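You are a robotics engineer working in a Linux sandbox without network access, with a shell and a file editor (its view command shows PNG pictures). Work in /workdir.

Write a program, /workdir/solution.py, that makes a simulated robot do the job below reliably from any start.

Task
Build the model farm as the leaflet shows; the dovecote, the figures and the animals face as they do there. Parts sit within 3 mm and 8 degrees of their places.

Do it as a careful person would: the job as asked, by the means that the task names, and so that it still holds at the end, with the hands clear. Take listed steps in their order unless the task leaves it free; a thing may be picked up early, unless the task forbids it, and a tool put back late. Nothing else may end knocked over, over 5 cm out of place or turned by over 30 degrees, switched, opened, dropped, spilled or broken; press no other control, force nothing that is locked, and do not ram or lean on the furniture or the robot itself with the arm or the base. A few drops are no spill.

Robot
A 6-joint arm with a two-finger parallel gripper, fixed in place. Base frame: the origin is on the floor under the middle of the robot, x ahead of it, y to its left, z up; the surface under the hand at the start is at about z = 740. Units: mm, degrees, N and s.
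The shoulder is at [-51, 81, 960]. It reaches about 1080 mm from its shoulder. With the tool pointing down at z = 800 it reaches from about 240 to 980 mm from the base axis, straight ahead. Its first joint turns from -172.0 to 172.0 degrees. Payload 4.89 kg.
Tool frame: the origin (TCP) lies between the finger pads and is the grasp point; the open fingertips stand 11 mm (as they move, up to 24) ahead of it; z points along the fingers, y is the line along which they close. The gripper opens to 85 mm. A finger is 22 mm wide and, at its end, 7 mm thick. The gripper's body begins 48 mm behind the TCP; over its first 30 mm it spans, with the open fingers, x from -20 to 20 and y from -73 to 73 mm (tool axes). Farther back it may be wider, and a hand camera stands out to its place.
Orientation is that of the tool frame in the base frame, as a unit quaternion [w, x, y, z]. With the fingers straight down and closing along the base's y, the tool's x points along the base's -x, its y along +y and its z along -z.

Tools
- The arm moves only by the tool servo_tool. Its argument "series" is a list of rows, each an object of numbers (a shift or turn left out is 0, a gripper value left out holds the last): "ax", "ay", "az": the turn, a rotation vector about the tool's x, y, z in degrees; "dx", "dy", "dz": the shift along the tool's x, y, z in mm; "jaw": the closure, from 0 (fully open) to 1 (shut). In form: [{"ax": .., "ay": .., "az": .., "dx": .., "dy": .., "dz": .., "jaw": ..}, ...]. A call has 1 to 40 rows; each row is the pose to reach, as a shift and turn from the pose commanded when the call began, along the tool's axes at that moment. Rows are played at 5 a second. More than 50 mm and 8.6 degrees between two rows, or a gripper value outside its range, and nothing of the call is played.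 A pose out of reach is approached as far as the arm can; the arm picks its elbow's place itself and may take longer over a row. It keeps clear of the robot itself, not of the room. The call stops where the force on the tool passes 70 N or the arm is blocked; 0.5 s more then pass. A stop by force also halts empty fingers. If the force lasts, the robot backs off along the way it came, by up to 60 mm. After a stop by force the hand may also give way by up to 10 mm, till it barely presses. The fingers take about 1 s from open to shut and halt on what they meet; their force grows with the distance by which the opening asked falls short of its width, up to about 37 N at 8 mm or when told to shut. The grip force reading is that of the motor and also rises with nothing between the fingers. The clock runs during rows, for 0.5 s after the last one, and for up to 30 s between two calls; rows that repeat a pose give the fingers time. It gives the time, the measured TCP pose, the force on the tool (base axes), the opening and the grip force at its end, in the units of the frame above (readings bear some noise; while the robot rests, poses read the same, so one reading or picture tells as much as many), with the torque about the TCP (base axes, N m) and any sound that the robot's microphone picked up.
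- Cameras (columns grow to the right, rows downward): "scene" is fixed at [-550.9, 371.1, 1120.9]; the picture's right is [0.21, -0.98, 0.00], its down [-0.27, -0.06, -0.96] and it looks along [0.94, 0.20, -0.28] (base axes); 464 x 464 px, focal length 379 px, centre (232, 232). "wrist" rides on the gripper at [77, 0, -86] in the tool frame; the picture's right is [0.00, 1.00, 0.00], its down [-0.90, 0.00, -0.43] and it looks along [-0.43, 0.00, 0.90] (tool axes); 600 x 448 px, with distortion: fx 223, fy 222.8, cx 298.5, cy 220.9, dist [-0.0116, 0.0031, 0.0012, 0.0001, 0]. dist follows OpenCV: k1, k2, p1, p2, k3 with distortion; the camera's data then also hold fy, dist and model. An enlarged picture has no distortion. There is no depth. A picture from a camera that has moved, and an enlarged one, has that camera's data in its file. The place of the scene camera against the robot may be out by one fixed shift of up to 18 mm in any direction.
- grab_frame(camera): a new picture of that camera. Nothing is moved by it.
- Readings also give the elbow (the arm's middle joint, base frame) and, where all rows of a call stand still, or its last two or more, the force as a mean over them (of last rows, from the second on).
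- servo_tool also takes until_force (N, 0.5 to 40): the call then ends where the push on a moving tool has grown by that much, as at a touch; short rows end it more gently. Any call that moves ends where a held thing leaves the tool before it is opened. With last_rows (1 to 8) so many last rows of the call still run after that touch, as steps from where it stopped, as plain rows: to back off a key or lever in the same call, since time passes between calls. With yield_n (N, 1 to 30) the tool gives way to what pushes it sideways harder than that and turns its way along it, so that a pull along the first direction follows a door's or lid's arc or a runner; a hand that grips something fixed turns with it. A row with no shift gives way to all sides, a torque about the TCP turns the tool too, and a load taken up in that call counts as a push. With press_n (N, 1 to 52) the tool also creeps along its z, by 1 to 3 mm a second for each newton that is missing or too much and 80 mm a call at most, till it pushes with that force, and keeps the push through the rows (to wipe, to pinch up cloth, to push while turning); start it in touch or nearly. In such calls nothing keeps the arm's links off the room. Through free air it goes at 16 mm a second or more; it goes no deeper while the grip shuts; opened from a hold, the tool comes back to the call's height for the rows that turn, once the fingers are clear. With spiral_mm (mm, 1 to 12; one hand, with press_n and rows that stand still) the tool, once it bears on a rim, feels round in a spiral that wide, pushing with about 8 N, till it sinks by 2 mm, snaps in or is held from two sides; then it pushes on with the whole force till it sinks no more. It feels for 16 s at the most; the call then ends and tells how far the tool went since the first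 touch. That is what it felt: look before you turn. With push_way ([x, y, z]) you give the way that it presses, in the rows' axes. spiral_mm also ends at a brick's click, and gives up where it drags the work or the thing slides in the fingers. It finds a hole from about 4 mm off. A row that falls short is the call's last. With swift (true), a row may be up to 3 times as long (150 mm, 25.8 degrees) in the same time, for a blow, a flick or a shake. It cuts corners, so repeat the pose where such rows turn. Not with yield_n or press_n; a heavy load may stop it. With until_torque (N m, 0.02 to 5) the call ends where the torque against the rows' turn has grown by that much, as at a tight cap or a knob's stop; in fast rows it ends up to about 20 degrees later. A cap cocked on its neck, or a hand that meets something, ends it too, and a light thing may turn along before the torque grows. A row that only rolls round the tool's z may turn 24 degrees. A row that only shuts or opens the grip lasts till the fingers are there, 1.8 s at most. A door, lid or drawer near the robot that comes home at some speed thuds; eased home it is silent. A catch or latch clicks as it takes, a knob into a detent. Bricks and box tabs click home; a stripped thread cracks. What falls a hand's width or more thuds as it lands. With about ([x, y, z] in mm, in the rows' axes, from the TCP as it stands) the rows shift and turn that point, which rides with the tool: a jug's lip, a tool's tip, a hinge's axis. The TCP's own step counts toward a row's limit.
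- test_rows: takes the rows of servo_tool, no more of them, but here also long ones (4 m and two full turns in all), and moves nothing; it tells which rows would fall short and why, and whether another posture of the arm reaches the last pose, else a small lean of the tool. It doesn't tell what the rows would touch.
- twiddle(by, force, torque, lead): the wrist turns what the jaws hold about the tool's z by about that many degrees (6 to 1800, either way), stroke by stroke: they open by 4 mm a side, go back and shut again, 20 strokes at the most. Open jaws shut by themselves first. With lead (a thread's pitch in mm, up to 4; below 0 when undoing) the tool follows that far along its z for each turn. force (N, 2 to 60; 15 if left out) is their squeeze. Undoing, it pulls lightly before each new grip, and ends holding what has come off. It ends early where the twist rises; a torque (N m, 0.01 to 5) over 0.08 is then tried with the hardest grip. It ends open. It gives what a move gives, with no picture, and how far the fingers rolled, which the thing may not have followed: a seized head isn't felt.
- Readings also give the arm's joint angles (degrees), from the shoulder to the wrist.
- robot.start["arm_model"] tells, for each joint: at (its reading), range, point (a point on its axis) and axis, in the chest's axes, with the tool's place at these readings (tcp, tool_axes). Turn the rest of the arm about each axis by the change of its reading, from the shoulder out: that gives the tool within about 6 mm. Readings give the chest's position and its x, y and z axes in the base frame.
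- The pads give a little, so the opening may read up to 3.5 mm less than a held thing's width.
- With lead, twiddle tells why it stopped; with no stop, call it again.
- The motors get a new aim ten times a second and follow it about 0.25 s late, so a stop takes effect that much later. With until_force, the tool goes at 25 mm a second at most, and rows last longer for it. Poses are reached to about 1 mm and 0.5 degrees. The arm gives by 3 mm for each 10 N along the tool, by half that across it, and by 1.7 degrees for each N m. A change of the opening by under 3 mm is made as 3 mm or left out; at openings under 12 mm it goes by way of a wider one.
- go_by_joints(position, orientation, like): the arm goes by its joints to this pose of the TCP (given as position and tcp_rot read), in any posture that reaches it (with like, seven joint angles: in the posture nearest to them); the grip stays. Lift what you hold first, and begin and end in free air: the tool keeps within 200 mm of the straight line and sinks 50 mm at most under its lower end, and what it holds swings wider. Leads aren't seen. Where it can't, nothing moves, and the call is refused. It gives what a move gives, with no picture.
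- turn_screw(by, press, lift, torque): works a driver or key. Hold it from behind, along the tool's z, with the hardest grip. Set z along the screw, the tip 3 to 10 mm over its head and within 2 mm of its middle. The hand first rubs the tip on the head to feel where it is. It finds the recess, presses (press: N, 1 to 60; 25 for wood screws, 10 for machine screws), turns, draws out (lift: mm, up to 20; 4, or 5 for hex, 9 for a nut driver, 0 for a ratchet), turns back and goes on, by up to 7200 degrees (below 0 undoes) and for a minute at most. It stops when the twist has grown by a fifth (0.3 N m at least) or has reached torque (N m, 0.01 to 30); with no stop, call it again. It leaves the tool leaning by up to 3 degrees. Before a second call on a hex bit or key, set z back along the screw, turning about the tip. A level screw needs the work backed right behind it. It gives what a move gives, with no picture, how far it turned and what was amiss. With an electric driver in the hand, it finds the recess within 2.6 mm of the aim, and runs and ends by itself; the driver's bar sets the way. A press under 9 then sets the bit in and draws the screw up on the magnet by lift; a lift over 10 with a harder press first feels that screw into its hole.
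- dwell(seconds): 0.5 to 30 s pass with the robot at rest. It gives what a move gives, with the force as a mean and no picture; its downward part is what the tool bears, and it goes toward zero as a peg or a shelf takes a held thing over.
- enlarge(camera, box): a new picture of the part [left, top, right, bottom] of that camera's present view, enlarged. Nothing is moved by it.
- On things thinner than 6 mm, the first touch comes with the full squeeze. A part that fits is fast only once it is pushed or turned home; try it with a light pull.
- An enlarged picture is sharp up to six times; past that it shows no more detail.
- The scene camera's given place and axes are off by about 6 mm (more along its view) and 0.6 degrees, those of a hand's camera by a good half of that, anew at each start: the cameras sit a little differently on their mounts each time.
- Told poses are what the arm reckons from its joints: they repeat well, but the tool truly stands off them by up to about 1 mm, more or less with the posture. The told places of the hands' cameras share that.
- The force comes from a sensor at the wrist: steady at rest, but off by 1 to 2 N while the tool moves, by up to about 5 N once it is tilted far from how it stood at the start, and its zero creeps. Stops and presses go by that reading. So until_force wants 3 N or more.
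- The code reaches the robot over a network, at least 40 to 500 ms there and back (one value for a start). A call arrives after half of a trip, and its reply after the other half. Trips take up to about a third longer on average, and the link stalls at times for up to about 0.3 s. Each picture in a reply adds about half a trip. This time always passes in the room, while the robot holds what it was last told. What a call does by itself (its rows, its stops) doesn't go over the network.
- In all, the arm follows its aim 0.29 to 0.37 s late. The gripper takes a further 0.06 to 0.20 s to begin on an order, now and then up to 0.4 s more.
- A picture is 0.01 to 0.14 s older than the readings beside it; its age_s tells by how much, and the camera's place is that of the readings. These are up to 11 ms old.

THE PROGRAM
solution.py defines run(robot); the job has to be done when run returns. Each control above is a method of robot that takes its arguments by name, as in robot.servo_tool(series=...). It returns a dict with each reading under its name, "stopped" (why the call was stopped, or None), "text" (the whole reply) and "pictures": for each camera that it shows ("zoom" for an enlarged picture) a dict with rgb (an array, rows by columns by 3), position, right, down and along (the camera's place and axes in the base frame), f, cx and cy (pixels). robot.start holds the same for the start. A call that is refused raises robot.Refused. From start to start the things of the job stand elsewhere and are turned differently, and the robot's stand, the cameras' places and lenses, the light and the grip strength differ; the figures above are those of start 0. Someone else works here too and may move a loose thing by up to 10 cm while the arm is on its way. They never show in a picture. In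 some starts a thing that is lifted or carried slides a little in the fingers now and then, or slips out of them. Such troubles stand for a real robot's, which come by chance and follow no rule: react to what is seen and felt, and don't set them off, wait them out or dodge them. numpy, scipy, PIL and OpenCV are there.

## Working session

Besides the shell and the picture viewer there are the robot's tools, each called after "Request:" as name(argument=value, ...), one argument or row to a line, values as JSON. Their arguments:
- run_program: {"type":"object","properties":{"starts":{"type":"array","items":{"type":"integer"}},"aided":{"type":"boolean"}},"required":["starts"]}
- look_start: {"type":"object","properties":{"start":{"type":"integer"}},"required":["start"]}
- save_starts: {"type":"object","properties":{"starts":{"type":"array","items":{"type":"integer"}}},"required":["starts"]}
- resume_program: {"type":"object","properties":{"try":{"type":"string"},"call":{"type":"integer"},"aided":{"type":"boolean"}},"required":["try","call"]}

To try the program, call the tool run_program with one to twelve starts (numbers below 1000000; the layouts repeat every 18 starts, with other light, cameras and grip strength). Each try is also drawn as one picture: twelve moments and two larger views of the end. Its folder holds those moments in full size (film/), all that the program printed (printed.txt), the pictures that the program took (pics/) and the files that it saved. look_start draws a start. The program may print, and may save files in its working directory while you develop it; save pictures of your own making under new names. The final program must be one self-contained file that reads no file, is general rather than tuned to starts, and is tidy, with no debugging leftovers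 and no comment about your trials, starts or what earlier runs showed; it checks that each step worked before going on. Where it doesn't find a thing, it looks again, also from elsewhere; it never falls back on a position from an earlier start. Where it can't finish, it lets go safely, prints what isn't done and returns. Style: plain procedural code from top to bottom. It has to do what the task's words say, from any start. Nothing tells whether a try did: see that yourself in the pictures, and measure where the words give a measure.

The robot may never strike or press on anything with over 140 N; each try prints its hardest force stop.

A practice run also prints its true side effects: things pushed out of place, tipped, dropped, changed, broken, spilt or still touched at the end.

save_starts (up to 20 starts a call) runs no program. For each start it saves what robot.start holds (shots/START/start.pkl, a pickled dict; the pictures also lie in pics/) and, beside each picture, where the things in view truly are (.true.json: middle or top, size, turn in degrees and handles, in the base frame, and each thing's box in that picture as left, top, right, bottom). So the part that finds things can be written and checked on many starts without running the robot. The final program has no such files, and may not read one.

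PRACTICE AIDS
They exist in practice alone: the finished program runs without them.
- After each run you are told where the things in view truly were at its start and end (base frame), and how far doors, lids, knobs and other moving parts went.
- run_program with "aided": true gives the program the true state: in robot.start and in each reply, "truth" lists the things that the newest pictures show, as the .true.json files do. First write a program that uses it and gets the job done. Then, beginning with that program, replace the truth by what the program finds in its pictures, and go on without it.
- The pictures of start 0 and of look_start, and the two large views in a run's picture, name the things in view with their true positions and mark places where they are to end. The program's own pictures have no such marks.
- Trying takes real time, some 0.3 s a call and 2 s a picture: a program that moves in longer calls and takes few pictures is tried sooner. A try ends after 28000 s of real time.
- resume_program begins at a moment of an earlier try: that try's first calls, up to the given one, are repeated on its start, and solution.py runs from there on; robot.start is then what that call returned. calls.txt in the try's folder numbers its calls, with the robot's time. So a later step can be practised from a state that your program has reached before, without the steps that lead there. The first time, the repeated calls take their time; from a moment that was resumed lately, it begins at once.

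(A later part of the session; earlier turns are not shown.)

```bash
cd /workdir/dev; cat src/e_arm.py src/h_plan.py
```

```text
# ----------------------------------------------------------------------------------------------------------- heights

MAP_CORNER, MAP_SIZE = np.array([-800, -400]), (850, 1600)
MARGINS = (1, 3, 7)


def raise_heights(heights, shape, T):
    """Enters a shape's upper side into a height map of 1 mm cells."""
    planes = shape.planes @ inverse(T)
    for corners, faces in zip(shape.corners, np.split(planes, shape.first[1:])):
        corners = apply(T, corners)[:, :2] - MAP_CORNER
        x0, y0 = np.maximum(corners.min(0), 0).astype(int)
        x1, y1 = np.clip(corners.max(0) + 2, 0, MAP_SIZE[::-1]).astype(int)
        x, y = np.arange(x0, x1) + MAP_CORNER[0], np.arange(y0, y1)[:, None] + MAP_CORNER[1]
        top, bottom = np.full((len(y), len(x)), 1e4), np.full((len(y), len(x)), -1e4)
        for a, b, c, d in faces:
            if c > -1e-4:
                top = np.minimum(top, (.2 * np.hypot(a, b) - d - a * x - b * y) / max(c, 1e-4))
            else:
                bottom = np.maximum(bottom, (.2 * np.hypot(a, b) - d - a * x - b * y) / c)
        patch = heights[y0:y1, x0:x1]
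        patch[:] = np.where(top >= bottom, np.maximum(patch, top), patch)
    return heights


def map_heights(job, without=None):
    """Maps the furniture and all known parts but one, as they are and widened by each of the margins."""
    job.heights = job.ground.copy()
    for part in job.parts:
        if part is not without and part.pose is not None:
            raise_heights(job.heights, part.kind.body, part.pose)
    job.wide = [cv2.dilate(job.heights, cv2.getStructuringElement(cv2.MORPH_ELLIPSE, (2 * m + 1, 2 * m + 1)))
                for m in MARGINS]


def cells(points):
    column = np.clip((points[..., 0] + (.5 - MAP_CORNER[0])).astype(np.int32), 0, MAP_SIZE[1] - 1)
    return np.clip((points[..., 1] + (.5 - MAP_CORNER[1])).astype(np.int32), 0, MAP_SIZE[0] - 1) * MAP_SIZE[1] + column


def spread(poses, points):
    """The points as each of the poses places them."""
    return points.astype(np.float32) @ poses[:, :3, :3].astype(np.float32).swapaxes(1, 2) + poses[:, None, :3, 3].astype(np.float32)


def headroom(maps, poses, cloud):
    """For each map and pose: how high the cloud stays above the map."""
    room = [np.zeros((len(maps), 0))]
    for first in range(0, len(poses), 100):
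        points = spread(poses[first:first + 100], cloud)
        where = cells(points)
        room.append([(points[..., 2] - heights.take(where)).min(1) for heights in maps])
    return np.hstack(room)


# --------------------------------------------------------------------------------------------------------------- arm

def posture(job, tools):
    """How the arm stands for tool poses: the angles of its first two joints and its last one, the fifth joint's axis,
    the span from shoulder to wrist and the wrist's distance from the robot's column."""
    tools = job.farm @ tools
    x, z = tools[..., :3, 0], tools[..., :3, 2]
    wrist = tools[..., :3, 3] - 242 * z - job.shoulder
    radius = np.hypot(wrist[..., 0], wrist[..., 1])
    swing = np.arctan2(wrist[..., 1], wrist[..., 0]) - np.arcsin(np.minimum(1, 133.9 / radius))
    across = np.stack([-np.sin(swing), np.cos(swing), 0 * swing], -1)
    axis = unit(np.cross(across, z))
    ahead, up = ((wrist + 100 * axis) * np.cross(across, Z)).sum(-1), (wrist + 100 * axis)[..., 2]
    span = np.hypot(ahead, up)
    tilt = np.arctan2(ahead, up) - np.arccos(np.clip((425 ** 2 + span ** 2 - 392 ** 2) / (2 * 425 * span), -1, 1))
    roll = np.arctan2((np.cross(axis, x) * z).sum(-1), (axis * x).sum(-1))
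    return SimpleNamespace(swing=np.degrees(swing), tilt=np.degrees(tilt), roll=np.degrees(roll),
                           axis=axis @ job.farm[:3, :3], span=span, radius=radius)


def leeway(job, tools):
    """About how far each tool pose lies within the arm's reach: the joints' ranges bound it, and the robot's body."""
    arm = posture(job, tools)
    body = np.interp(arm.swing, (16, 24, 30, 36, 50, 72, 110), (-90, -38, -24, -17, -13, -12, 2))
    return np.min([812 - arm.span, arm.span - 195, arm.radius - 215, 2 * (173 - np.abs(arm.roll)), 6 * (arm.tilt - body)], 0)


def raised(T, height):
    return pose((0, 0, height)) @ T


def glide(job, start, end, stride=45., bow=0):
    """Poses from start to end: the tool tilts the short way, the last joint turns evenly and the TCP goes straight, or
    in a bow away from the robot."""
    rolls = posture(job, np.array([start, end])).roll
    outward = unit(((start + end)[:3, 3] / 2 - apply(inverse(job.farm), job.shoulder)) * (1, 1, 0))
    count = max(1, int(np.ceil((np.linalg.norm(end[:3, 3] - start[:3, 3]) + 4 * abs(bow)) / stride)))
    while True:
        shares = np.linspace(0, 1, count + 1)
        poses = start + (end - start) * shares[:, None, None]
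        poses[:, :3, 3] += bow * (1 - np.abs(2 * shares - 1) ** 3)[:, None] * outward
        z = poses[:, :3, 2] = unit(poses[:, :3, 2])
        axis, roll = posture(job, poses).axis, np.radians(np.interp(shares, (0, 1), rolls))[:, None]
        poses[:, :3, 0] = axis * np.cos(roll) + np.cross(z, axis) * np.sin(roll)
        poses[:, :3, 1] = np.cross(z, poses[:, :3, 0])
        turns = Rotation.from_matrix(poses[:-1, :3, :3].swapaxes(1, 2) @ poses[1:, :3, :3]).magnitude()
        if np.degrees(turns.max()) < 8 or count > 300:
            return list(poses[1:])
        count += 1


def read(job, reply):
    job.told = pose(reply["position"], Rotation.from_quat(reply["tcp_rot"], scalar_first=True).as_matrix())
    job.tool = inverse(job.farm) @ job.told
    job.gap = reply["grip_width"]
    job.force = np.array(reply.get("mean force", reply["contact_force"])) @ job.farm[:3, :3]


def move(job, poses, gap=None, **options):
    """Leads the tool through the poses and tells whether it got to the last.

    Rows count from the commanded pose, which is not told; job.aim reckons it and is drawn towards the readings.
    """
    for first in range(0, len(poses), 36):
        series = []
        for T in poses[first:first + 36]:
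            step = inverse(job.aim) @ T
            row = dict(zip(("dx", "dy", "dz", "ax", "ay", "az"), np.r_[step[:3, 3], turn_vector(step)].round(3).tolist()))
            series.append(row if gap is None else dict(row, jaw=float(np.clip(1 - gap / 85, 0, 1))))
        reply = job.robot.servo_tool(series=series, **options)
        read(job, reply)
        trace(job, "move", reply, T, options)  # DEV
        off = inverse(T) @ job.tool
        far = np.linalg.norm(off[:3, 3])
        job.aim = job.tool if reply["stopped"] or far > 1.6 else T @ nudge(np.r_[off[:3, 3], turn_vector(off)] / 4)
        if reply["stopped"] or far > 6:
            return False
    return True


def go(job, target, gap=None, stride=45., **options):
    """Goes straight to a pose and comes to rest there."""
    return move(job, glide(job, job.tool, target, stride) + [target] * 2, gap, **options)


def set_jaw(job, gap):
    reply = job.robot.servo_tool(series=[{"jaw": float(np.clip(1 - gap / 85, 0, 1))}] * 3)
    read(job, reply)
    trace(job, "move", reply, job.tool, {"jaw": gap})  # DEV


def feel(job, way, steps, force=4):
    """Moves the tool along a direction in such steps till it meets something. Tells whether it did."""
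    poses = [pose(way * length) @ job.aim for length in np.cumsum(steps)]
    return not move(job, poses + poses[-1:], until_force=force)


def clear_of_all(job, tool, gap):
    """The tool's pose, raised till the hand clears everything however far it is shut."""
    cloud = np.vstack([hand(round(gap * share)).cloud for share in (0, .5, 1)])
    return raised(tool, max(0, 9 - headroom(job.wide[1:2], tool[None], cloud)[0, 0]))


def route(job, target, cloud, bow):
    """Poses that lead up, over everything in the cloud's way and down to the target."""
    line = np.array([job.tool] + glide(job, job.tool, target, 11, bow))
    levels = ndimage.maximum_filter1d(line[:, 2, 3] - headroom(job.wide[-1:], line, cloud)[0] + 18, 13)
    levels = np.maximum(levels, line[:, 2, 3])
    line[:, 2, 3] = np.minimum(np.maximum.accumulate(levels), np.maximum.accumulate(levels[::-1])[::-1])
    poses = glide(job, job.tool, line[0], 30) + [line[0]] * 2 if line[0, 2, 3] > job.tool[2, 3] else []
    stops = np.r_[0:len(line) - 1:4, len(line) - 1]
    poses += [T for start, end in zip(line[stops], line[stops[1:]]) for T in glide(job, start, end, 48)] + [line[-1]] * 2
    return poses + (glide(job, line[-1], target, 25) + [target] * 2 if line[-1, 2, 3] > target[2, 3] else [])


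def travel(job, target, gap=None, load=np.zeros((0, 3))):
    """Goes to the target by the route that keeps within reach best. load is a cloud of what the hand holds."""
    cloud = np.vstack([hand(round(job.gap)).cloud, hand(round(job.gap if gap is None else gap)).cloud, load])
    routes = []
    for bow in (0, 60, -60, 120, -120, 200):
        poses = route(job, target, cloud, bow)
        routes.append((np.sum(np.minimum(leeway(job, np.array(poses)), 0) ** 2), poses))
        if routes[-1][0] == 0:
            break
    if len(routes) > 1:  # DEV
        trace(job, "routes", [int(r[0]) for r in routes])  # DEV
    return move(job, min(routes, key=lambda entry: entry[0])[1], gap)


# ------------------------------------------------------------------------------------------------------------ camera

def snap(job, points):
    """An enlarged picture from the hand's camera that just holds the points."""
    camera = job.tool @ job.camera @ nudge(job.mount)
    local = apply(inverse(camera), points)
    pixels = np.clip(job.lens.centre + job.lens.told_f * local[:, :2] / np.maximum(local[:, 2:], 1), 0, job.lens.size)
    half = min(max(50, *np.ptp(pixels, axis=0) * (.5, .67) + 3), job.lens.size[0] / 2 - 3) * np.array([1, .747])
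    middle = np.clip((pixels.min(0) + pixels.max(0)) / 2, half, job.lens.size - half)
    reply = job.robot.enlarge(camera="wrist", box=np.r_[middle - half, middle + half].astype(int).tolist())
    view = place_view(make_view(reply["pictures"]["zoom"]), job.farm, job.mount)
    view.tool, view.hand = job.told, [(hand(round(job.gap)).front, job.tool, 1)]
    trace(job, "snap", view, reply)  # DEV
    return view


def cube(middle, half):
    return np.array(list(itertools.product((-1, 1), repeat=3))) * half + middle


def viewpoint(job, target, azimuth, slant, distance, side=None):
    """A tool pose, high above all loose parts, from which the camera sees the target about as wished. The azimuth
    tells where the camera stands, seen from the target; side tells where it should lie, seen from the tool."""
    leans = [np.eye(4)] + [turn(apply(turn(Z, a), X), lean) for lean in (14, 28, 40) for a in range(0, 360, 30)]
    axes = np.array([lean @ turn(Z, yaw) @ turn(X, 180) for lean in leans for yaw in range(0, 360, 20)])
    rays = unit([(x, y, 1) for x in (-.45, 0, .45) for y in (-.27, -.5)]) @ job.camera[:3, :3].T
    offsets = np.array([job.camera[:3, 3] + ray * distance * k for ray in rays for k in (1, 1.15, 1.35)])
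    tools = np.repeat(axes[:, None], len(offsets), 1)
    tools[..., :3, 3] = target - spread(axes, offsets)
    tools = tools.reshape(-1, 4, 4)
    tools = tools[(leeway(job, tools) > 12) & (posture(job, tools).tilt > -14) & (tools[:, 2, 3] > 150)]
    sight = (tools @ job.camera)[:, :3, 3] - target
    wish = apply(turn(Z, azimuth) @ turn(Y, slant), Z)
    seconds = np.maximum(np.linalg.norm(tools[:, :3, 3] - job.tool[:3, 3], axis=1) / 220,
                         np.abs(posture(job, tools).roll - posture(job, job.tool).roll) / 40)
    cost = (np.linalg.norm(unit(sight) - wish, axis=1) * 8 + np.linalg.norm(sight, axis=1) / distance * 4
            + (1 + tools[:, 2, 2]) * 3 + seconds * .4)
    if side is not None:
        cost -= tools[:, :3, 0] @ apply(turn(Z, side), X) * 8
    tools = tools[np.argsort(cost)[:400]]
    clear = headroom(job.wide[-1:], tools, hand(85).cloud[::3])[0] > 40
    return tools[clear.argmax()] if clear.any() else None


def look(job, middle, half, azimuth, slant, distance, side=None):
    """Takes the camera to a viewpoint and pictures a box. Gives a list of one view, or of none."""
    tool = viewpoint(job, middle, azimuth, slant, distance, side)
    if tool is None:
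        return []
    if not travel(job, tool):
        read(job, job.robot.dwell(seconds=1))
    return [snap(job, cube(middle, half))]


# ------------------------------------------------------------------------------------------------------------- grips

TABLE_AREA = ((-560, 550), (-254, 300))
PAD = 36  # the length of a finger's pad
LANES = np.array([0, 3, 7, 11, 15, 19, 24, 32, 45, 60])
BITES = np.array([5.5, 7.5, 9.5, 12, 15, 18, 21, 25, 29, 34, 40, 47, 55, 63])
SPARES = {5: 2.5, 9: 1, 16: 0}  # by how much the fingers may be opened wider than the part, and the cost of it
REGRIP = 9  # the cost of putting a part down and taking it up anew


def closing_ways(kind):
    """The directions along which the fingers may close on a part: across two opposite flats."""
    if kind.build in FIGURES:
        return [X] + [apply(turn(Z, a), X) for a in range(18, 180, 36)]
    if kind.build is cypress:
        return [apply(turn(Z, a), X) for a in range(15, 180, 30)]
    if kind.build is finial:
        return [apply(turn(Z, a), X) for a in np.arange(22.5, 180, 45)]
    return [X, Y, Z]


def pinches(points, facing, centre, spacing):
    """The sound pinches of a part that is given in the tool's axes: rows of the TCP, the width and a flaw.

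    facing is the part of each point's normal that lies along the closing direction. Of pinches that lie closer
    together than spacing, the best is kept.
    """
    best = {}
    for lane in np.unique(np.r_[LANES, -LANES]) + centre[0]:
        aside = np.abs(points[:, 0] - lane)
        if (aside < 7).sum() < 10:
            continue
        near = aside < 23
        (x, y, z), aside, normal = points[near].T, aside[near], facing[near]
        tips = z[aside < 11].min() + BITES[:, None]
        pad = (aside < 10) & (z < tips - 1) & (z > tips - PAD)
        high, low = np.where(pad, y, -999).max(1, keepdims=True), np.where(pad, y, 999).min(1, keepdims=True)
        bulging = ((y > high + 1.2) | (y < low - 1.2)) & (z < tips + 2) & ((aside < 13) | (z < tips - PAD))
        sides = pad & (y > high - .5) & (normal > .96), pad & (y < low + .5) & (normal < -.96)
        for k in np.flatnonzero((np.minimum(sides[0].sum(1), sides[1].sum(1)) > 1) & ~bulging.any(1)):
            width = (high - low)[k, 0]
            patches = [np.c_[x[side[k]], z[side[k]]] for side in sides]
            middles = [patch.mean(0) for patch in patches]
            sizes = [np.sqrt(patch.var(0).sum()) for patch in patches]
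            depth = tips[k, 0] - finger_tip(min(width, 85))
            skew = np.linalg.norm(middles[0] - middles[1]) - sum(sizes)
            if 4 < width < 77 and skew < 2 and z.min() > depth - 43 and points[:, 2].min() > depth - 56:
                contact = np.mean(middles, 0)
                flaw = ((np.linalg.norm(contact - centre[::2]) + 12) / (np.mean(sizes) + 2) * .7 + max(skew + 2, 0) * .3
                        + abs(contact[0] - lane) * .25 + abs(lane - centre[0]) * .03
                        + max(7 - tips[k, 0] + contact[1], 0) * .4)
                group = k, round((lane - centre[0]) / spacing)
                if flaw < best.get(group, [11])[-1]:
                    best[group] = lane, (high + low)[k, 0] / 2, depth, width, flaw
    return best.values()


def holds(kind, way):
    """The pieces of a part that may be pinched along a direction, as sets of their numbers."""
    return [range(len(kind.body.hulls))] + [[0], [1]] * int(kind.build is canopy and way[0] == 1)


def find_grips(kind):
    """All sound grips of a part: the tool's poses in the part's frame, the widths and the flaws."""
    if kind.grips is None:
        skin, tools, rows = kind.body.skin, [], []
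        spacing = 4 if kind.build is cypress else 16  # the cypresses' places are tight
        for y, pieces in [(way, pieces) for way in closing_ways(kind) for pieces in holds(kind, way)]:
            points, normals, mine = skin.at[:5000], skin.normal[:5000], np.isin(skin.piece[:5000], pieces)
            for degrees in range(0, 360, 15):
                z = apply(turn(y, degrees), unit(np.cross(y, X if abs(y[0]) < .5 else Z)))
                axes = np.c_[np.cross(y, z), y, z]
                for *place, width, flaw in pinches(points[mine] @ axes, normals[mine] @ y, kind.centre @ axes, spacing):
                    rest = points[~mine][:600] @ axes - place
                    if all((gaps(hand(min(round(width) + spare, 85)).front, rest) > 1).all() for spare in (0, 8, 16)):
                        tools += [pose(axes @ place, axes), pose(axes @ place, axes * (-1, -1, 1))]
                        rows += [(width, flaw)] * 2
        widths, flaws = np.array(rows).T
        kind.grips = SimpleNamespace(tools=np.array(tools), widths=widths.round().astype(int), flaws=flaws)
    return kind.grips


@functools.cache
def sweep(width, spare):
    """Points of the hand as it opens from a width and draws back."""
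    shut, wide = hand(width).cloud, hand(min(width + spare, 85)).cloud
    return np.vstack([wide, shut[shut[:, 2] > finger_tip(width) - 3], wide[::5] - 20 * Z, wide[2::5] - 45 * Z])


def lean_cost(cosines):
    degrees = np.degrees(np.arccos(np.clip(cosines, -1, 1)))
    return np.where(degrees < 62, (degrees / 28) ** 2 + degrees / 30, np.inf)


def room_cost(job, tools, widths, spares):
    """For tool poses: a cost for leaning, awkward postures and lack of room, and the best of the spare openings."""
    costs = np.full((len(spares), len(tools)), np.inf)
    fit = leeway(job, np.array([tools, raised(tools, 70), raised(tools @ pose(-45 * Z), 70)])).min(0) > 3
    base = lean_cost(-tools[:, 2, 2]) + 2 * (leeway(job, tools) < 40)
    for width in np.unique(widths):
        chosen = np.flatnonzero(fit & np.isfinite(base) & (widths == width))
        for number, (spare, cost) in enumerate(spares.items()):
            room = headroom(job.wide, tools[chosen], sweep(width, spare))
            costs[number, chosen] = np.where(room[0] > 1.2, cost + (2, 4, 1.5) @ np.clip(1 - room / 5, 0, 1), np.inf)
            chosen = chosen[room[0] > 1.2]
    return base + costs.min(0), np.array(list(spares))[costs.argmin(0)]


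def rest_pose(kind, down):
    """The part at rest on the board with this direction pointing down, its centre over the origin."""
    T = turn_onto(down, -Z) @ pose(-kind.centre)
    return raised(T, -apply(T, kind.corners)[:, 2].min())


def rest_costs(kind):
    """For each way that the part can rest and each grip: the cost of that grip on open ground."""
    grips = find_grips(kind)
    costs = np.full((len(kind.rests), len(grips.tools)), np.inf)
    for number, down in enumerate(kind.rests):
        tools = rest_pose(kind, down) @ grips.tools
        leans = lean_cost(-tools[:, 2, 2])
        for width in np.unique(grips.widths):
            chosen = np.flatnonzero(np.isfinite(leans) & (grips.widths == width))
            room = (tools[chosen, 2, :3] @ sweep(width, 9).T).min(1) + tools[chosen, 2, 3]
            costs[number, chosen] = np.where(room > 2, leans[chosen] + 7 * np.clip(1 - room / 5, 0, 1), np.inf)
    return costs


def blind(job, tools, spot):
    """For each tool pose: whether something stands between the hand's camera and the spot."""
    eyes = (tools @ job.camera)[:, None, :3, 3]
    line = spot + (eyes - spot) * np.linspace(.1, 1, 25)[:, None]
    return (line[..., 2] < job.heights.take(cells(line))).any(1)


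def goal_costs(job, place):
    """For each grip: the cost of setting the part into its place with it, and the part's pose there. The camera should
    see the place, and not from straight above, where the part hides its own foot."""
    kind, grips = place.kind, find_grips(place.kind)
    goals = place.pose @ np.array(kind.alike)
    mouth = place.pose[:3, 3] + (kind.depth + 5) * Z
    costs = np.array([room_cost(job, tools, grips.widths, {6: 0})[0] + 1.5 * blind(job, raised(tools, kind.depth), mouth)
                      + 4 * (unit((tools @ job.camera)[:, :3, 3] - place.pose[:3, 3])[:, 2] > .97)
                      for tools in goals[:, None] @ grips.tools])
    return costs.min(0), goals[costs.argmin(0)]


def find_plan(job, part, place, aside=False):
    """The cheapest grip for the part as it lies. It leads to the place, or else to a rest from where a better grip
    can be had; for a part that is only to be moved aside, always to a rest. Gives None if there is no way."""
    kind, grips = part.kind, find_grips(part.kind)
    map_heights(job, part)
    direct, goals = goal_costs(job, place)
    resting = rest_costs(kind)
    onward = direct = direct + grips.flaws
    for _ in range(3):
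        seconds = resting + onward
        detours = resting + .6 * grips.flaws + seconds.min(1, keepdims=True) + REGRIP
        rests, onward = np.where(detours.min(0) < direct, detours.argmin(0), -1), np.minimum(detours.min(0), direct)
    if aside:
        rests, onward = detours.argmin(0), detours.min(0)
    tools = part.pose @ grips.tools
    useful = np.flatnonzero(np.isfinite(onward))
    costs, spares = room_cost(job, tools[useful], grips.widths[useful], SPARES)
    costs += onward[useful]
    for failed in part.failed:
        costs += 4 * np.exp(-np.linalg.norm(grips.tools[useful] - failed, axis=(1, 2)) / 8)
    for best in np.argsort(costs)[:40]:
        k = useful[best]
        if np.isfinite(costs[best]):
            second = seconds[rests[k]].argmin()
            first, *others = ((grips.tools[n], grips.widths[n]) for n in (k, second, second ^ 1))  # camera on either side
            goal = goals[k] if rests[k] < 0 else free_spot(job, part, kind.rests[rests[k]], [first], others)
            if goal is not None:
                return SimpleNamespace(number=k, grip=grips.tools[k], width=grips.widths[k], spare=spares[best],
                                       goal=goal, final=rests[k] < 0, cost=costs[best])
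    return None


def free_spot(job, part, down, firsts, seconds):
    """A pose on the bare board with room all round, in which one of the first grips and one of the second can be used.
    A grip is the tool's pose in the part's frame and the width."""
    kind = part.kind
    lying = rest_pose(kind, down)
    spots = np.array([(x, y, 0) for x in range(-375, 376, 25) for y in (-165, -140, -115, -60)])
    poses = np.array([pose(spot) @ turn(Z, yaw) @ lying for spot in spots for yaw in range(0, 360, 30)])
    ring = apply(lying, kind.cloud[::3]) * (1, 1, 0)
    halo = apply(inverse(lying), np.vstack([ring + 12 * way for way in (X, -X, Y, -Y)]))
    poses = poses[(headroom(job.wide[-1:], poses, halo)[0] > -.5) & (headroom([-job.heights], poses, halo)[0] < .5)]
    costs = np.linalg.norm(poses[:, :2, 3], axis=1) / 200
    for grips in (firsts, seconds):
        costs += np.min([room_cost(job, poses @ tool, np.full(len(poses), width), {16: 0})[0] for tool, width in grips], 0)
    return poses[costs.argmin()] if np.isfinite(costs).any() else None


def find_slide(job, part, place):
    """For a part that is hemmed in: a short shift along the ground after which it can be gripped well, or None."""
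    kind, start, found = part.kind, part.pose, []
    if apply(start, kind.corners)[:, 2].min() > PLATE_TOP + 5:
        return None
    map_heights(job, part)
    middle, least = apply(start, kind.centre), min(headroom([job.heights], start[None], kind.cloud)[0, 0], 0) - 2.5
    for length in (10, 25, 50, 90, 140):
        for shift in [apply(turn(Z, heading), length * X) for heading in range(0, 360, 45)]:
            path = np.array([pose(shift * share) @ start for share in np.linspace(0, 1, 8)])
            if headroom([job.heights], path, kind.cloud).min() > least and on_table(middle + shift, 14):
                part.pose = path[-1] if length < 40 else lower(job, kind, levelled(kind, path[-1])[None])[0]
                plan = find_plan(job, part, place)
                steps = np.abs(job.heights.take(cells(cube(middle + shift, 12))) - job.heights.take(cells(middle)))
                found += [] if plan is None else [(plan.cost + length / 10 + steps.mean(), shift)]
        if found and length > 10:
            break
    part.pose = start
    return min(found, key=lambda entry: entry[0])[1] if found else None


def on_table(point, margin):
    return all(low + margin < value < high - margin for value, (low, high) in zip(point, TABLE_AREA))
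```

```bash
cd /workdir/dev; grep -n "^\[" ../runs/027_start3602/trace.txt | awk -F'[][]' '{split($2,a,"s"); if (a[1]>=1045 && a[1]<=1200) print}' | grep -v "review" | cut -c1-260 | head -50
```

```text
908:[1052s real 1162 cpu 97] plate [0.9] [ 0.12  0.05 -0.01] -0.03
915:[1052s real 1162 cpu 98] choose beam 0.65 [-75.  -2.  73.] t0 y-1;
916:[1052s real 1162 cpu 98] choose short wall 0.97 [-134.   39.   10.] t0 y0; -1.00 [-390.   80.    0.] t0 y0; -1.00 [-390.   80.    0.] t0 y180;
917:[1052s real 1162 cpu 98] PLAN barn roof True 5.36 18 16 [ 0.    0.   66.29] y [0. 1. 0.] z [ 0.  0. -1.] from [ -24.6  -164.36    0.  ] to [-74.98  35.09  78.  ]
920:[1058s real 1169 cpu 98] there barn roof 0.79 [ 0.16  0.58 -0.  ] [-0.01 -0.   -0.25]
924:[1066s real 1176 cpu 98] gripped barn roof True 18 17.9
927:[1070s real 1184 cpu 98] note DROP [ -38. -112.  168.]
940:[1089s real 1208 cpu 99] plate [0.81] [ 0.07  0.19 -0.01] -0.04
951:[1089s real 1209 cpu 99] choose barn roof 0.05 [-75.  35.  78.] t0 y-0;
952:[1089s real 1209 cpu 99] choose beam 0.53 [-75.  -2.  73.] t0 y0;
953:[1089s real 1209 cpu 99] choose shepherd 0.79 [210. -20.  -0.] t0 y-90; 0.76 [210. -21.   0.] t0 y0; 0.72 [210. -21.   0.] t0 y180;
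954:[1089s real 1211 cpu 101] choose barn roof 1.03 [ -38. -114.   14.] t13 y137; 1.00 [ -37. -114.   14.] t13 y137; 0.93 [ -41. -114.   14.] t13 y-45; 0.91F [ -37. -115.   16.] t12 y137; 0.81F [ -36. -116.   15.] t10 y-46; 0.15F [-41. -94. 106.] t1 y118;
955:[1089s real 1213 cpu 103] choose beam 1.00 [-67.   3.  89.] t173 y176; 0.75 [-67.   3.  88.] t176 y176; 0.68 [-67.   2.  84.] t5 y-3; 0.50 [-75.  -1.  72.] t4 y-0; 0.59F [-67.   2.  86.] t6 y-4; 0.51F [-127.   10.  154.] t105 y168;
964:[1108s real 1235 cpu 104] plate [0.92] [ 0.08  0.09 -0.01] -0.06
978:[1108s real 1236 cpu 104] choose shepherd 0.96 [210. -20.  -0.] t0 y0; 0.75 [210. -20.  -0.] t0 y-90; 0.72 [210. -20.  -0.] t0 y90;
987:[1123s real 1254 cpu 105] plate [0.88] [ 0.06  0.14 -0.01] -0.05
995:[1123s real 1254 cpu 105] choose beam 0.56F [-74.  -2.  73.] t0 y-0;
996:[1123s real 1255 cpu 105] choose post 0.46 [-14.  -3.  10.] t0 y-0; -0.14 [-275.   10.   -0.] t0 y90; -0.15 [-275.   10.   -0.] t0 y0;
997:[1123s real 1256 cpu 107] choose beam 1.00F [-67.   1.  78.] t7 y-4; 0.98F [-67.   2.  90.] t173 y176; 0.71F [-67.   2.  75.] t6 y175; 0.66F [-67.   1.  86.] t177 y177; 0.56F [-68.   6.  82.] t85 y-3; 0.30F [-207.  -19.   73.] t71 y110;
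998:[1123s real 1258 cpu 109] choose post 0.40 [ -1.  16. 147.] t158 y-90; 0.39 [ -0.  13. 145.] t152 y3; 0.37 [ -5.  16. 148.] t156 y-179; 0.37 [ -5.  17. 155.] t165 y-100; 0.44F [-183.  -21.  107.] t98 y-60;
999:[1123s real 1259 cpu 110] PLAN beam True 1.58 18 16 [ 0.    0.   24.21] y [0. 1. 0.] z [ 0.  0. -1.] from [-67.41   1.31  77.67] to [-74.98  -2.91  73.  ]
1002:[1131s real 1265 cpu 110] there beam 0.96 [-0.31 -0.28 -0.01] [ 0.    0.01 -0.05]
1006:[1138s real 1272 cpu 110] gripped beam True 18 17.9
1010:[1142s real 1279 cpu 110] held beam 0 0.9 0.9 [-0.42  0.2   0.05] [-0.04 -0.16  0.09] HELD [-1.0, 0.0, -0.0011, 0.2237, 0.0, 1.0, 0.0, 0.0, 0.0011, 0.0, -1.0, 24.3307]
1013:[1144s real 1283 cpu 110] held beam 0 0.9 0.9 [0.18 0.28 0.01] [-0.06 -0.13 -0.07] HELD [-1.0, -0.0015, 0.0017, -0.268, -0.0015, 1.0, -0.0007, 0.2141, -0.0017, -0.0007, -1.0, 24.3765]
1014:[1144s real 1283 cpu 110] seat [0.9] [ 0.01 -0.38 -0.  ] 0.13
1017:[1152s real 1291 cpu 110] down -0.59
1021:[1155s real 1296 cpu 110] plate [1.] [-0.24 -0.19 -0.  ] -0.02
1022:[1155s real 1296 cpu 110] there beam 0.91 [ 0.13 -0.16 -0.24] [-0.01  0.22  0.07]
1031:[1169s real 1311 cpu 110] plate [0.97] [ 0.18 -0.05  0.  ] -0.04
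1042:[1169s real 1312 cpu 111] choose post -0.23 [-275.   10.   -0.] t0 y-0; -0.25 [-275.   10.   -0.] t0 y90; -1.00 [-325.   10.    0.] t0 y90;
1043:[1169s real 1314 cpu 112] choose post 0.71 [104. 128.   3.] t90 y-90; 0.66 [100. 119.  10.] t99 y107; 0.64 [140. 131.  -1.] t84 y101; 0.60 [112. 125.   6.] t91 y-92; 0.58 [154. 127.  61.] t178 y-15;
1052:[1187s real 1334 cpu 113] plate [0.95] [ 0.2  -0.14 -0.01] -0.03
1056:[1187s real 1335 cpu 113] choose post -1.00 [-325.   10.    0.] t0 y0; -1.00 [-325.   10.    0.] t0 y90; -1.00 [-275.   10.    0.] t0 y0;
1057:[1187s real 1336 cpu 114] choose post 0.92 [120. 183.  13.] t90 y83; 0.90 [182. 175.  13.] t90 y83; 0.82 [ 98. 191.  24.] t84 y39; 0.76 [119. 178.   4.] t91 y85; 0.75 [ 34. 195.  18.] t98 y82; 0.58 [104. 130.   1.] t90 y-90;
1058:[1187s real 1336 cpu 115] PLAN barn roof False 17.74 18 16 [11.    0.   57.29] y [0. 1. 0.] z [ 0.  0. -1.] from [ -38.2  -113.66   13.53] to [ -25. -165.    0.]
1061:[1194s real 1343 cpu 115] there barn roof 0.79 [ 0.47 -0.04 -0.  ] [-0.  -0.   0.4]
```

View /workdir/runs/027_start3611/film.png

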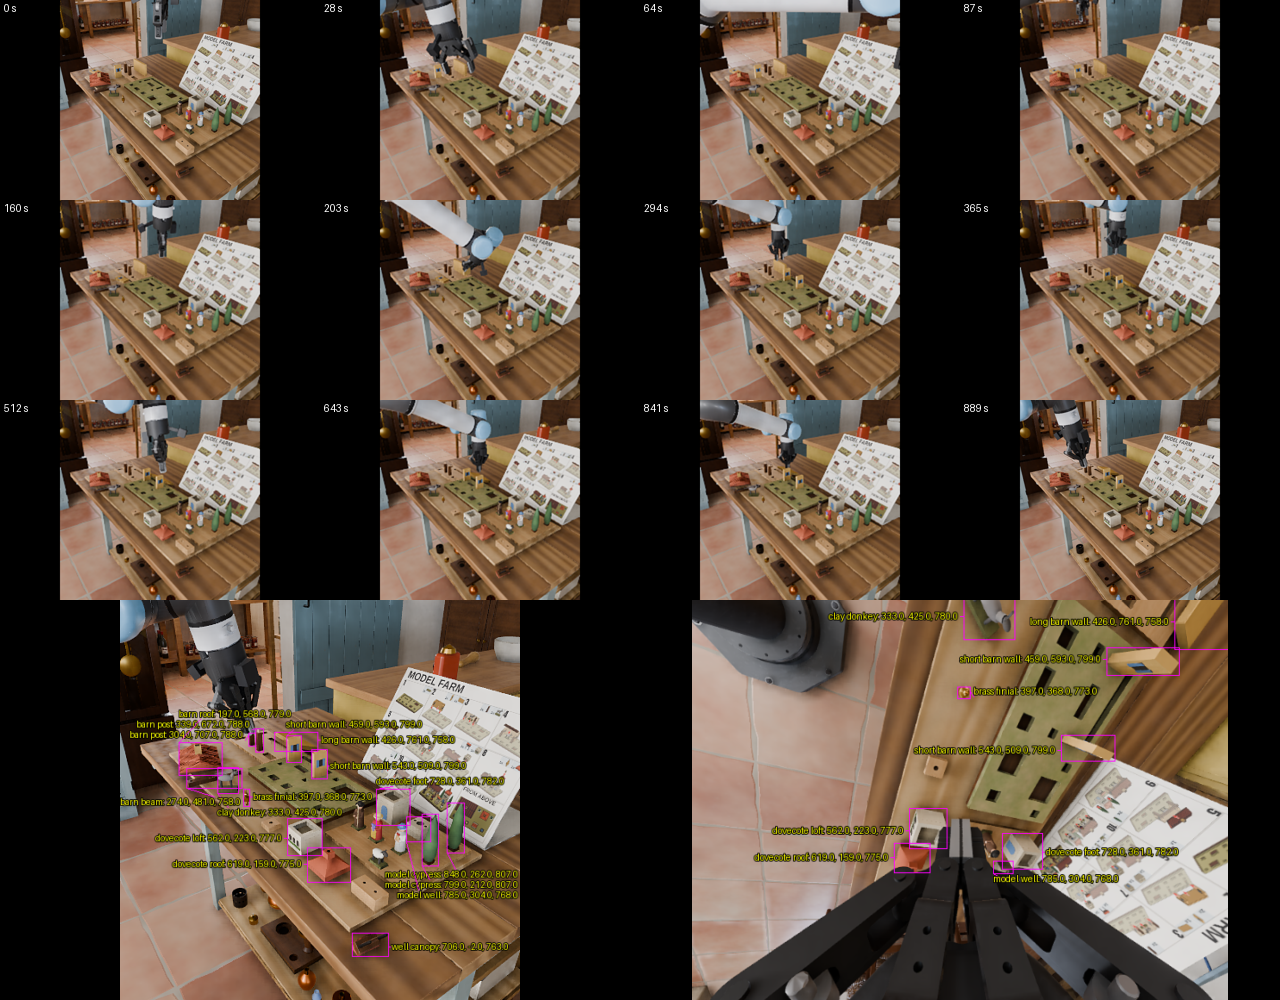

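```bash
cd /workdir/dev; grep -n "^\[" ../runs/027_start3611/trace.txt | awk -F'[][]' '{split($2,a,"s"); if (a[1]>=346) print}' | grep -v "review\| plate " | cut -c1-230 | head -50
```

```text
284:[346s real 339 cpu 44] PLAN long wall True 3.08 12 16 [24.   0.  22.7] y [-0. -1. -0.] z [-0.  0.  1.] from [-119.2    69.87   93.01] to [-75.15  69.92  84.99]
287:[350s real 342 cpu 44] there long wall 0.99 [ 0.17  0.25 -0.  ] [-0.    0.   -0.03]
291:[358s real 346 cpu 44] gripped long wall True 12 12.0
294:[362s real 349 cpu 44] note DROP [-98.  71. 190.]
313:[383s real 367 cpu 45] choose long wall 0.29 [-74.  69.  10.] t0 y-0; 0.12 [-276.   79.   -0.] t0 y-0; 0.09 [-275.   80.    0.] t0 y90;
314:[383s real 369 cpu 46] choose long wall 0.68 [-77. 139.  11.] t75 y179; 0.60 [-74. 142.  18.] t82 y180; 0.73F [-76.  81.  61.] t131 y0; 0.64F [-77.  82.  61.] t135 y1; 0.55F [-86. 137.  10.] t64 y-3; 0.17F [-118.   71.  215.] 
333:[399s real 381 cpu 47] choose long wall 0.31 [-74.  71.  10.] t1 y-1; -1.00 [-275.   80.    0.] t0 y0; -1.00 [-275.   80.    0.] t0 y90;
334:[399s real 383 cpu 49] choose long wall 0.70 [-78. 139.   5.] t68 y-180; 0.75F [-85. 140.   4.] t59 y179; 0.71F [-87.  77.  50.] t126 y-0; 0.69F [-77. 140.   4.] t59 y-179; 0.28F [-15. 122. 169.] t89 y12; 0.07F [-118.   72.  2
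346:[418s real 397 cpu 49] choose long wall 0.23 [-275.   80.   -0.] t0 y90; 0.21 [-75.  70.  10.] t0 y0; 0.19 [-276.   80.   -0.] t0 y0;
347:[418s real 399 cpu 51] choose long wall 0.75 [-79. 139.   4.] t69 y-180; 0.71 [-77. 141.  10.] t74 y-0; 0.62 [-78. 139.   5.] t57 y177; 0.62 [-79. 142.  14.] t79 y-179; 0.56F [-82. 102.   3.] t2 y0; 0.26F [ 67.  68. 140.] t86 
348:[418s real 400 cpu 52] no plan long wall
349:[418s real 400 cpu 52] slide [-50.   0.   0.]
368:[446s real 429 cpu 53] choose long wall 0.24 [-75.  69.  10.] t0 y-0; 0.16 [-275.   80.   -0.] t0 y-0; 0.07 [-275.   79.   -0.] t0 y90;
369:[446s real 431 cpu 55] choose long wall 0.64 [-114.   67.   31.] t106 y2; 0.63 [-114.  144.   19.] t82 y180; 0.73F [-113.  145.   16.] t70 y180; 0.49 [-128.  139.    3.] t69 y180; 0.36 [-133.  191.  212.] t168 y179; 0.33F [-15
382:[462s real 447 cpu 55] choose long wall 0.32 [-75.  70.  10.] t0 y-0; -0.27 [-274.   79.    0.] t0 y90; -0.45 [-275.   80.    0.] t0 y0;
383:[462s real 449 cpu 57] choose long wall 0.67 [-116.   73.   41.] t118 y2; 0.64 [-115.  141.    9.] t73 y-0; 0.67F [-112.  140.    9.] t61 y-179; 0.50 [-128.  138.    4.] t68 y180; 0.61F [-111.  144.   16.] t69 y180; 0.34F [-14
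392:[476s real 463 cpu 57] routes [54, 0]
453:[529s real 524 cpu 60] choose long wall 0.25 [-76.  70.  10.] t0 y1; 0.16 [-275.   80.    0.] t0 y2; 0.10 [-276.   81.   -0.] t0 y90;
454:[529s real 526 cpu 62] choose long wall 0.50 [-128.  137.    6.] t68 y179; 0.63F [-121.  141.   10.] t61 y174; 0.62F [-121.  145.   14.] t75 y179; 0.62F [-117.  141.    9.] t66 y176; 0.59F [-117.   71.   41.] t115 y1; 0.36F [2
467:[550s real 547 cpu 63] choose long wall 0.23 [-75.  69.  10.] t0 y-0; 0.20 [-274.   79.   -0.] t0 y90; 0.04 [-275.   81.    0.] t0 y0;
468:[550s real 549 cpu 64] choose long wall 0.63 [-116.   69.   31.] t112 y-0; 0.59 [-113.  144.   18.] t80 y-0; 0.49 [-129.  138.    3.] t68 y180; 0.32 [-174.  172.  157.] t89 y-177; 0.46F [-194.  183.  191.] t88 y-164; 0.32F [-1
483:[566s real 567 cpu 65] choose long wall 0.27 [-76.  69.  10.] t0 y1; 0.08 [-275.   80.    0.] t0 y-0; 0.04 [-275.   80.    0.] t0 y90;
484:[566s real 569 cpu 66] choose long wall 1.29 [-116.   88.   28.] t117 y-180; 1.29 [-116.  155.   -7.] t63 y180; 1.29 [-116.  155.   -7.] t63 y-180; 1.28 [-116.  155.   -7.] t63 y0; 0.77F [-119.   88.   28.] t112 y178; 0.49 [-1
485:[566s real 572 cpu 69] no plan long wall
486:[566s real 572 cpu 69] slide [-50.   0.   0.]
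506:[600s real 610 cpu 70] choose long wall 0.26 [-76.  69.  10.] t0 y2; 0.06 [-275.   79.    0.] t0 y90; 0.03 [-276.   81.   -0.] t0 y-1;
507:[600s real 612 cpu 72] choose long wall 1.22 [-152.  163.   -3.] t73 y179; 1.21 [-152.   91.   20.] t107 y179; 0.97 [-152.  164.    3.] t78 y179; 0.97F [-153.  165.    1.] t77 y-180; 0.95F [-152.  162.   -2.] t72 y178; 0.64 [-
508:[600s real 617 cpu 77] no plan long wall
509:[600s real 617 cpu 77] slide [ 0. 50.  0.]
526:[634s real 655 cpu 77] choose long wall 0.31 [-76.  70.  10.] t0 y0; 0.18 [-275.   80.    0.] t0 y0; 0.17 [-275.   80.   -0.] t0 y90;
527:[634s real 657 cpu 80] choose long wall 1.25 [-151.  167.   -6.] t69 y177; 1.23 [-151.  166.   -6.] t69 y177; 1.23 [-151.  166.   -6.] t69 y-3; 1.03F [-151.  168.   -0.] t75 y177; 0.91F [-151.  168.   -1.] t70 y179; 0.14F [-15
528:[634s real 661 cpu 83] no plan long wall
529:[634s real 661 cpu 83] slide [ 0. 50.  0.]
547:[668s real 702 cpu 84] choose long wall 0.31 [-75.  70.  10.] t0 y0; 0.10 [-275.   79.   -0.] t0 y1; 0.06 [-275.   80.   -0.] t0 y90;
548:[668s real 704 cpu 86] choose long wall 1.25 [-150.  168.   -6.] t70 y176; 1.24 [-155.   98.   19.] t110 y-4; 1.24 [-155.   98.   19.] t110 y-4; 1.22 [-155.   98.   19.] t110 y-4; 1.03F [-150.  170.    1.] t77 y176; 0.14F [-15
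549:[668s real 708 cpu 91] no plan long wall
550:[668s real 708 cpu 91] slide [-50.   0.   0.]
568:[702s real 746 cpu 91] choose long wall 0.32 [-77.  70.  10.] t0 y0; 0.14 [-274.   81.   -0.] t0 y90; 0.06 [-274.   80.    0.] t0 y-0;
569:[702s real 749 cpu 93] choose long wall 1.29 [-202.   98.   20.] t110 y180; 1.28 [-201.  169.   -6.] t70 y180; 1.28 [-202.   98.   20.] t110 y-0; 1.26 [-201.  169.   -6.] t70 y-0; 1.10 [-201.  169.   -6.] t71 y180; 0.82 [-202.
570:[702s real 753 cpu 97] no plan long wall
571:[702s real 753 cpu 97] slide [-50.   0.   0.]
589:[735s real 785 cpu 98] choose long wall 0.44 [-75.  70.  10.] t0 y0; 0.22 [-275.   78.    0.] t0 y90; 0.18 [-276.   81.    0.] t0 y0;
590:[735s real 788 cpu 100] choose long wall 1.26 [-250.   99.   20.] t110 y-180; 1.26 [-250.   99.   20.] t110 y0; 1.26 [-250.   99.   20.] t110 y0; 1.25 [-250.  169.   -6.] t70 y-180; 1.03 [-249.   99.   21.] t111 y0; 0.84F [-25
591:[735s real 794 cpu 105] no plan long wall
592:[735s real 794 cpu 105] slide [-50.   0.   0.]
611:[768s real 826 cpu 105] choose long wall 0.20 [-74.  70.  10.] t0 y0; 0.20 [-274.   79.    0.] t0 y90; 0.14 [-275.   79.    0.] t0 y-0;
612:[768s real 828 cpu 107] choose long wall 1.24 [-277.  170.   -6.] t70 y-180; 1.24 [-277.  170.   -6.] t70 y-180; 1.24 [-277.  170.   -6.] t70 y0; 1.09 [-277.  170.   -5.] t74 y-0; 0.95 [-276.  169.   -5.] t70 y178; 0.86 [-299.
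613:[768s real 831 cpu 110] no plan long wall
614:[768s real 831 cpu 110] slide [-7.07 -7.07  0.  ]
632:[798s real 860 cpu 111] choose long wall 0.22 [-275.   79.   -0.] t0 y90; 0.20 [-75.  69.  10.] t0 y0; 0.12 [-275.   80.    0.] t0 y-0;
```

```bash
cd /workdir/dev; cat src/c_kinds.py; sed -n 1,60p src/f_plate.py | head -5; grep -n "def furniture" -A22 src/b_parts.py; grep -n "def set_leaflet" -B2 -A62 src/f_plate.py
```

```text
# ------------------------------------------------------------------------------------------------------------- kinds

# For each shape: how many turns about its upright axis look alike, how deep it goes into its place, and the slots
# that the trays have for it.
KINDS = {long_wall: (2, 10, [(-275, 80)]), short_wall: (2, 10, [(-389.5, 80), (-389.5, 5)]),
         post: (4, 10, [(-325, 10), (-275, 10)]), donkey: (1, 10, [(-220, 10)]), beam: (2, 10, []),
         barn_roof: (2, 7, []), well: (2, 10, [(300, 65)]), dovecote_foot: (1, 10, [(220, 65)]), canopy: (2, 14, []),
         dovecote_loft: (1, 8, []), dovecote_roof: (4, 8, []), finial: (8, 12, []),
         cypress: (4, 10, [(375, 80), (375, 10)]), sheep: (1, 10, [(325, -70)]), shepherd: (1, 10, [(210, -20)]),
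         flower_seller: (1, 10, [(265, -20)]), hen_keeper: (1, 10, [(320, -10)])}

# The leaflet's steps in their order: the shape, its place and the shapes that it is lined up with, if not the plate.
STEPS = [(short_wall, (-134, 39, 10), []), (short_wall, (-16, 39, 10), []), (long_wall, (-75, 70, 10), []),
         (post, (-134, -3, 10), []), (post, (-16, -3, 10), []), (donkey, (-75, 25, 10), []),
         (beam, (-75, -3, 73), [post]), (barn_roof, (-75, 35, 78), []),
         (well, (50, -48, 10), []), (dovecote_foot, (80, 45, 10), []),
         (canopy, (50, -48, 28), [well]), (dovecote_loft, (80, 45, 62), [dovecote_foot]),
         (dovecote_roof, (80, 45, 104), [dovecote_loft]), (finial, (80, 45, 139), [dovecote_roof]),
         (cypress, (27, 62, 10), []), (cypress, (132, 55, 10), []), (sheep, (-73, -60, 10), []),
         (shepherd, (-127, -58, 10), []), (flower_seller, (-15, -58, 10), []), (hen_keeper, (115, -52, 10), [])]

SIGHTS = unit([p for p in itertools.product(range(-2, 3), repeat=3) if 2 in np.abs(p)])
SPOTS = 200


def resting_faces(shape, centre, tipping):
    """The directions that can point down with the shape at rest, even if it is tipped by so many degrees."""
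    planes = ConvexHull(shape.every - centre).equations
    faces = []
    for normal in planes[np.argsort(-planes[:, 3]), :3]:
        rays = apply(turn_onto(Z, normal), [apply(turn(Z, a) @ turn(X, tipping), Z) for a in range(0, 360, 45)])
        exits = planes[(rays @ planes[:, :3].T / -planes[:, 3]).argmax(1), :3]
        if (exits @ normal > .9995).all() and all(face @ normal < .99 for face in faces):
            faces.append(normal)
    return faces


def edges_seen(shape, eye):
    chosen = facing_edges(shape, eye)[0][:2 * SPOTS]
    return chosen[~hidden(shape, shape.rim.at[chosen], eye, -.05)]


def make_kind(build):
    folds, depth, slots = KINDS[build]
    shape, body = model(build()), model(bulk(build))
    if build is beam:  # its long edges look like those of any dark seam, so its ends count for more
        shape = trimmed(shape, (np.abs(shape.rim.at[:, 0]) > 50) | (RANDOM.random(len(shape.rim.at)) < .35))
    centre = np.average([(c.min(0) + c.mean(0) * 2 + c.max(0)) / 4 for c in body.corners], 0, [h.area for h in body.hulls])
    spots, normals = shape.skin.at[:SPOTS], shape.skin.normal[:SPOTS]
    showing = np.array([np.maximum(normals @ way, 0) * ~hidden(shape, spots, 500 * way, -.05) for way in SIGHTS])
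    lines = np.array([np.resize(edges_seen(shape, 500 * way), SPOTS) for way in SIGHTS])
    alike = [turn(Z, 360 * k / folds) for k in range(folds)]
    if build in (beam, long_wall):
        alike += [T @ pose(2 * shape.middle) @ turn(X, 180) for T in alike]
    play = [turn(X, lean) for lean in ((0, -3.5, 3.5, -7, 7) if build is canopy else (0,))]  # loose in its holes
    rests = resting_faces(body, centre, 4)
    if build is dovecote_roof:  # too flat to be set upright from its side, but let go at a slant it rights itself
        rests += [apply(turn(axis, 30), -Z) for axis in (X, -X, Y, -Y)]
    corners = body.every[ConvexHull(body.every).vertices]
    carved = build in (donkey, sheep, cypress, *FIGURES)
    true = trimmed(shape, (shape.rim.piece == 0) | (RANDOM.random(len(shape.rim.at)) < (.15 if carved else 1)))
    marks = trimmed(shape, cdist(shape.rim.at * (-1, -1, 1), shape.rim.at).min(1) > 1.2) if folds == 1 else None
    return SimpleNamespace(build=build, name=build.__name__.replace("_", " "), shape=shape, body=body, true=true,
                           marks=marks, centre=centre, alike=alike, depth=depth, slots=slots, lines=lines,
                           showing=showing.astype(np.float32), corners=corners, play=play, grips=None,
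                           cloud=np.vstack([corners, body.rim.at[:250], body.skin.at[:150]]),
                           lies=[-Z] + resting_faces(body, centre, 0), rests=rests)


def make_parts(lawn):
    """One record for each part and one for each place; places are in the order of the steps."""
    kinds = {build: make_kind(build) for build in KINDS}
    parts = [SimpleNamespace(kind=kinds[build], pose=None, last=None, hint=None, failed=[]) for build, _, _ in STEPS]
    places = []
    for build, at, bearers in STEPS:
        pieces = [(material, points + spot) for other, spot, _ in STEPS if other in bearers for material, points in other()]
        near = np.linalg.norm((lawn.rim.at - at)[:, :2], axis=1) < 130
        seat = model(pieces, 1., 1e4) if bearers else trimmed(lawn, near)
        places.append(SimpleNamespace(kind=kinds[build], pose=pose(at), bearers=bearers, seat=seat, tries=0))
    return parts, places


# ------------------------------------------------------------------------------------------------------------- plate

def match_pattern(image, pattern, x, y, yaws):
149:def furniture():
150-    """The table, the work board, the plate, the two trays and the two holders."""
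151-    return [slab(WOOD, (-570, 560), (-254, 550), (-40, TABLE)), slab(WOOD, (-425, 415), (-209, 119), (TABLE, 0)),
152-            slab(WOOD, (-160, 150), (-88, 88), (0, PLATE_TOP)), slab(WOOD, (-410, -185), (-25, 112), (0, TRAY_TOP)),
153-            slab(WOOD, (185, 403), (-90, 112), (0, TRAY_TOP)), slab(WOOD, (350, 410), (-155, -125), (0, 24)),
154-            slab(WOOD, (80, 110), (-180, -150), (0, 12))]
155-
156-
157-def leaflet(width):
158-    """The room for the leaflet on its stand, from the middle of its lower edge."""
159-    return [hull(WHITE, [(x, y, z) for x in (-width / 2, width / 2) for y, z in ((1, 0), (123, 285), (330, 0))])]
160-
161-
162-def finger_tip(gap):
163-    """How far the fingertips stand ahead of the TCP."""
164-    return np.sqrt(57.5 ** 2 - (gap / 2 - 5.7) ** 2) - 33.2
165-
166-
167-@functools.cache
168-def hand(gap):
169-    """The hand in the tool's frame, opened by gap. cloud samples all of it; front is what its camera can see of it."""
170-    h, t = gap / 2, finger_tip(gap)
171-    elbow = 62 + gap * .14
35-
36-
37:def set_leaflet(job, T, width):
38-    """Maps the ground with the leaflet at this pose. The pictures on it, above where parts may lie, are to be ignored."""
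39-    job.ground = raise_heights(np.full(MAP_SIZE, TABLE, np.float32), job.furniture, np.eye(4))
40-    raise_heights(job.ground, solid(leaflet(width)), T)
41-    job.leaflet = solid(leaflet(width)), T @ pose((0, 33, 80)), 0
42-
43-
44-def find_leaflet(job, views):
45-    """Looks for the leaflet's white lower edge on the table. Gives the pose of its middle, or None."""
46-    x, y = np.meshgrid(np.arange(-200, 520, 2.), np.arange(60, 360, 2.))
47-    total, seen = 0, 0
48-    for view in views:
49-        pixels = project(view, np.dstack([x, y, 0 * x + TABLE]))
50-        shown = in_frame(view, pixels) & (view.eye[1] < 100)
51-        total, seen = total + shown * np.log(sample(view.rgb, pixels)[..., 2] + 8.), seen + shown
52-    white = total / np.maximum(seen, 1)
53-    white = np.float32((white - np.median(white[seen > 0])) * (seen > 0))
54-    u, v = np.meshgrid(*[np.arange(-230, 231, 2)] * 2)
55-    merit, T = match_pattern(white, np.where((abs(u) < 211) & (v > 0), 1, -1) * (abs(v) < 10), x, y, range(-30, 31))
56-    trace(job, "leaflet", merit, T[:2, 3], turn_vector(T)[2])  # DEV
57-    return raised(T, TABLE) if merit > .3 else None
58-
59-
60-def close_in(job):
61-    """Leaves the leaflet only the room that it does take, since a part may have fallen in front of it."""
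62-    if job.stand is not None:
63-        set_leaflet(job, job.stand, 460)
64-
65-
66-def set_farm(job, farm):
67-    job.farm = farm
68-    job.aim = job.tool = inverse(farm) @ job.told
69-
70-
71-def find_plate(job):
72-    """Finds the plate roughly: by the start's pictures first, then by searching round the robot from high up."""
73-    level = TABLE_HEIGHT - TABLE
74-    guesses = [match_plate(place_view(make_view(picture), job.farm, job.mount), level)
75-               for picture in job.robot.start["pictures"].values()]
76-    spots = [T[:3, 3] for _, T in sorted(guesses, key=lambda guess: -guess[0])] + [job.tool[:3, 3]]
77-    spots += [apply(turn(Z, a), 620 * X) for a in (0, 35, 70, -35, -70)]
78-    for spot in spots[:1] + spots:
79-        over = pose((*spot[:2], level + 350), job.tool[:3, :3])
80-        if leeway(job, over) < 0 or not go(job, raised(job.tool, over[2, 3] - job.tool[2, 3])) or not go(job, over):
81-            continue
82-        view = snap(job, cube((*spot[:2], level), (230, 230, 0)))
83-        merit, T = match_plate(view, level)
84-        trace(job, "plate", merit, [g[0] for g in guesses])  # DEV
85-        if merit > .45:
86-            set_farm(job, T)
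87-            return place_view(view, job.farm, job.mount)
88-    return None
89-
90-
91-def socket_rims(view):
92-    """Points on the near rims of the sockets that the view shows, and the ways from them into the green."""
93-    points, normals = [], []
94-    for x, y, *size in SOCKETS:
95-        for normal, share in itertools.product((X, -X, Y, -Y), np.linspace(-.33, .33, 5)):
96-            points.append((x, y, PLATE_TOP) + (normal / 2 + np.cross(Z, normal) * share) * (*size, 0))
97-            normals.append(normal)
98-    points, normals = np.array(points), np.array(normals)
99-    keep = (((view.eye - points) * normals).sum(1) > 0) & in_sight(view, points, view.hand)
```

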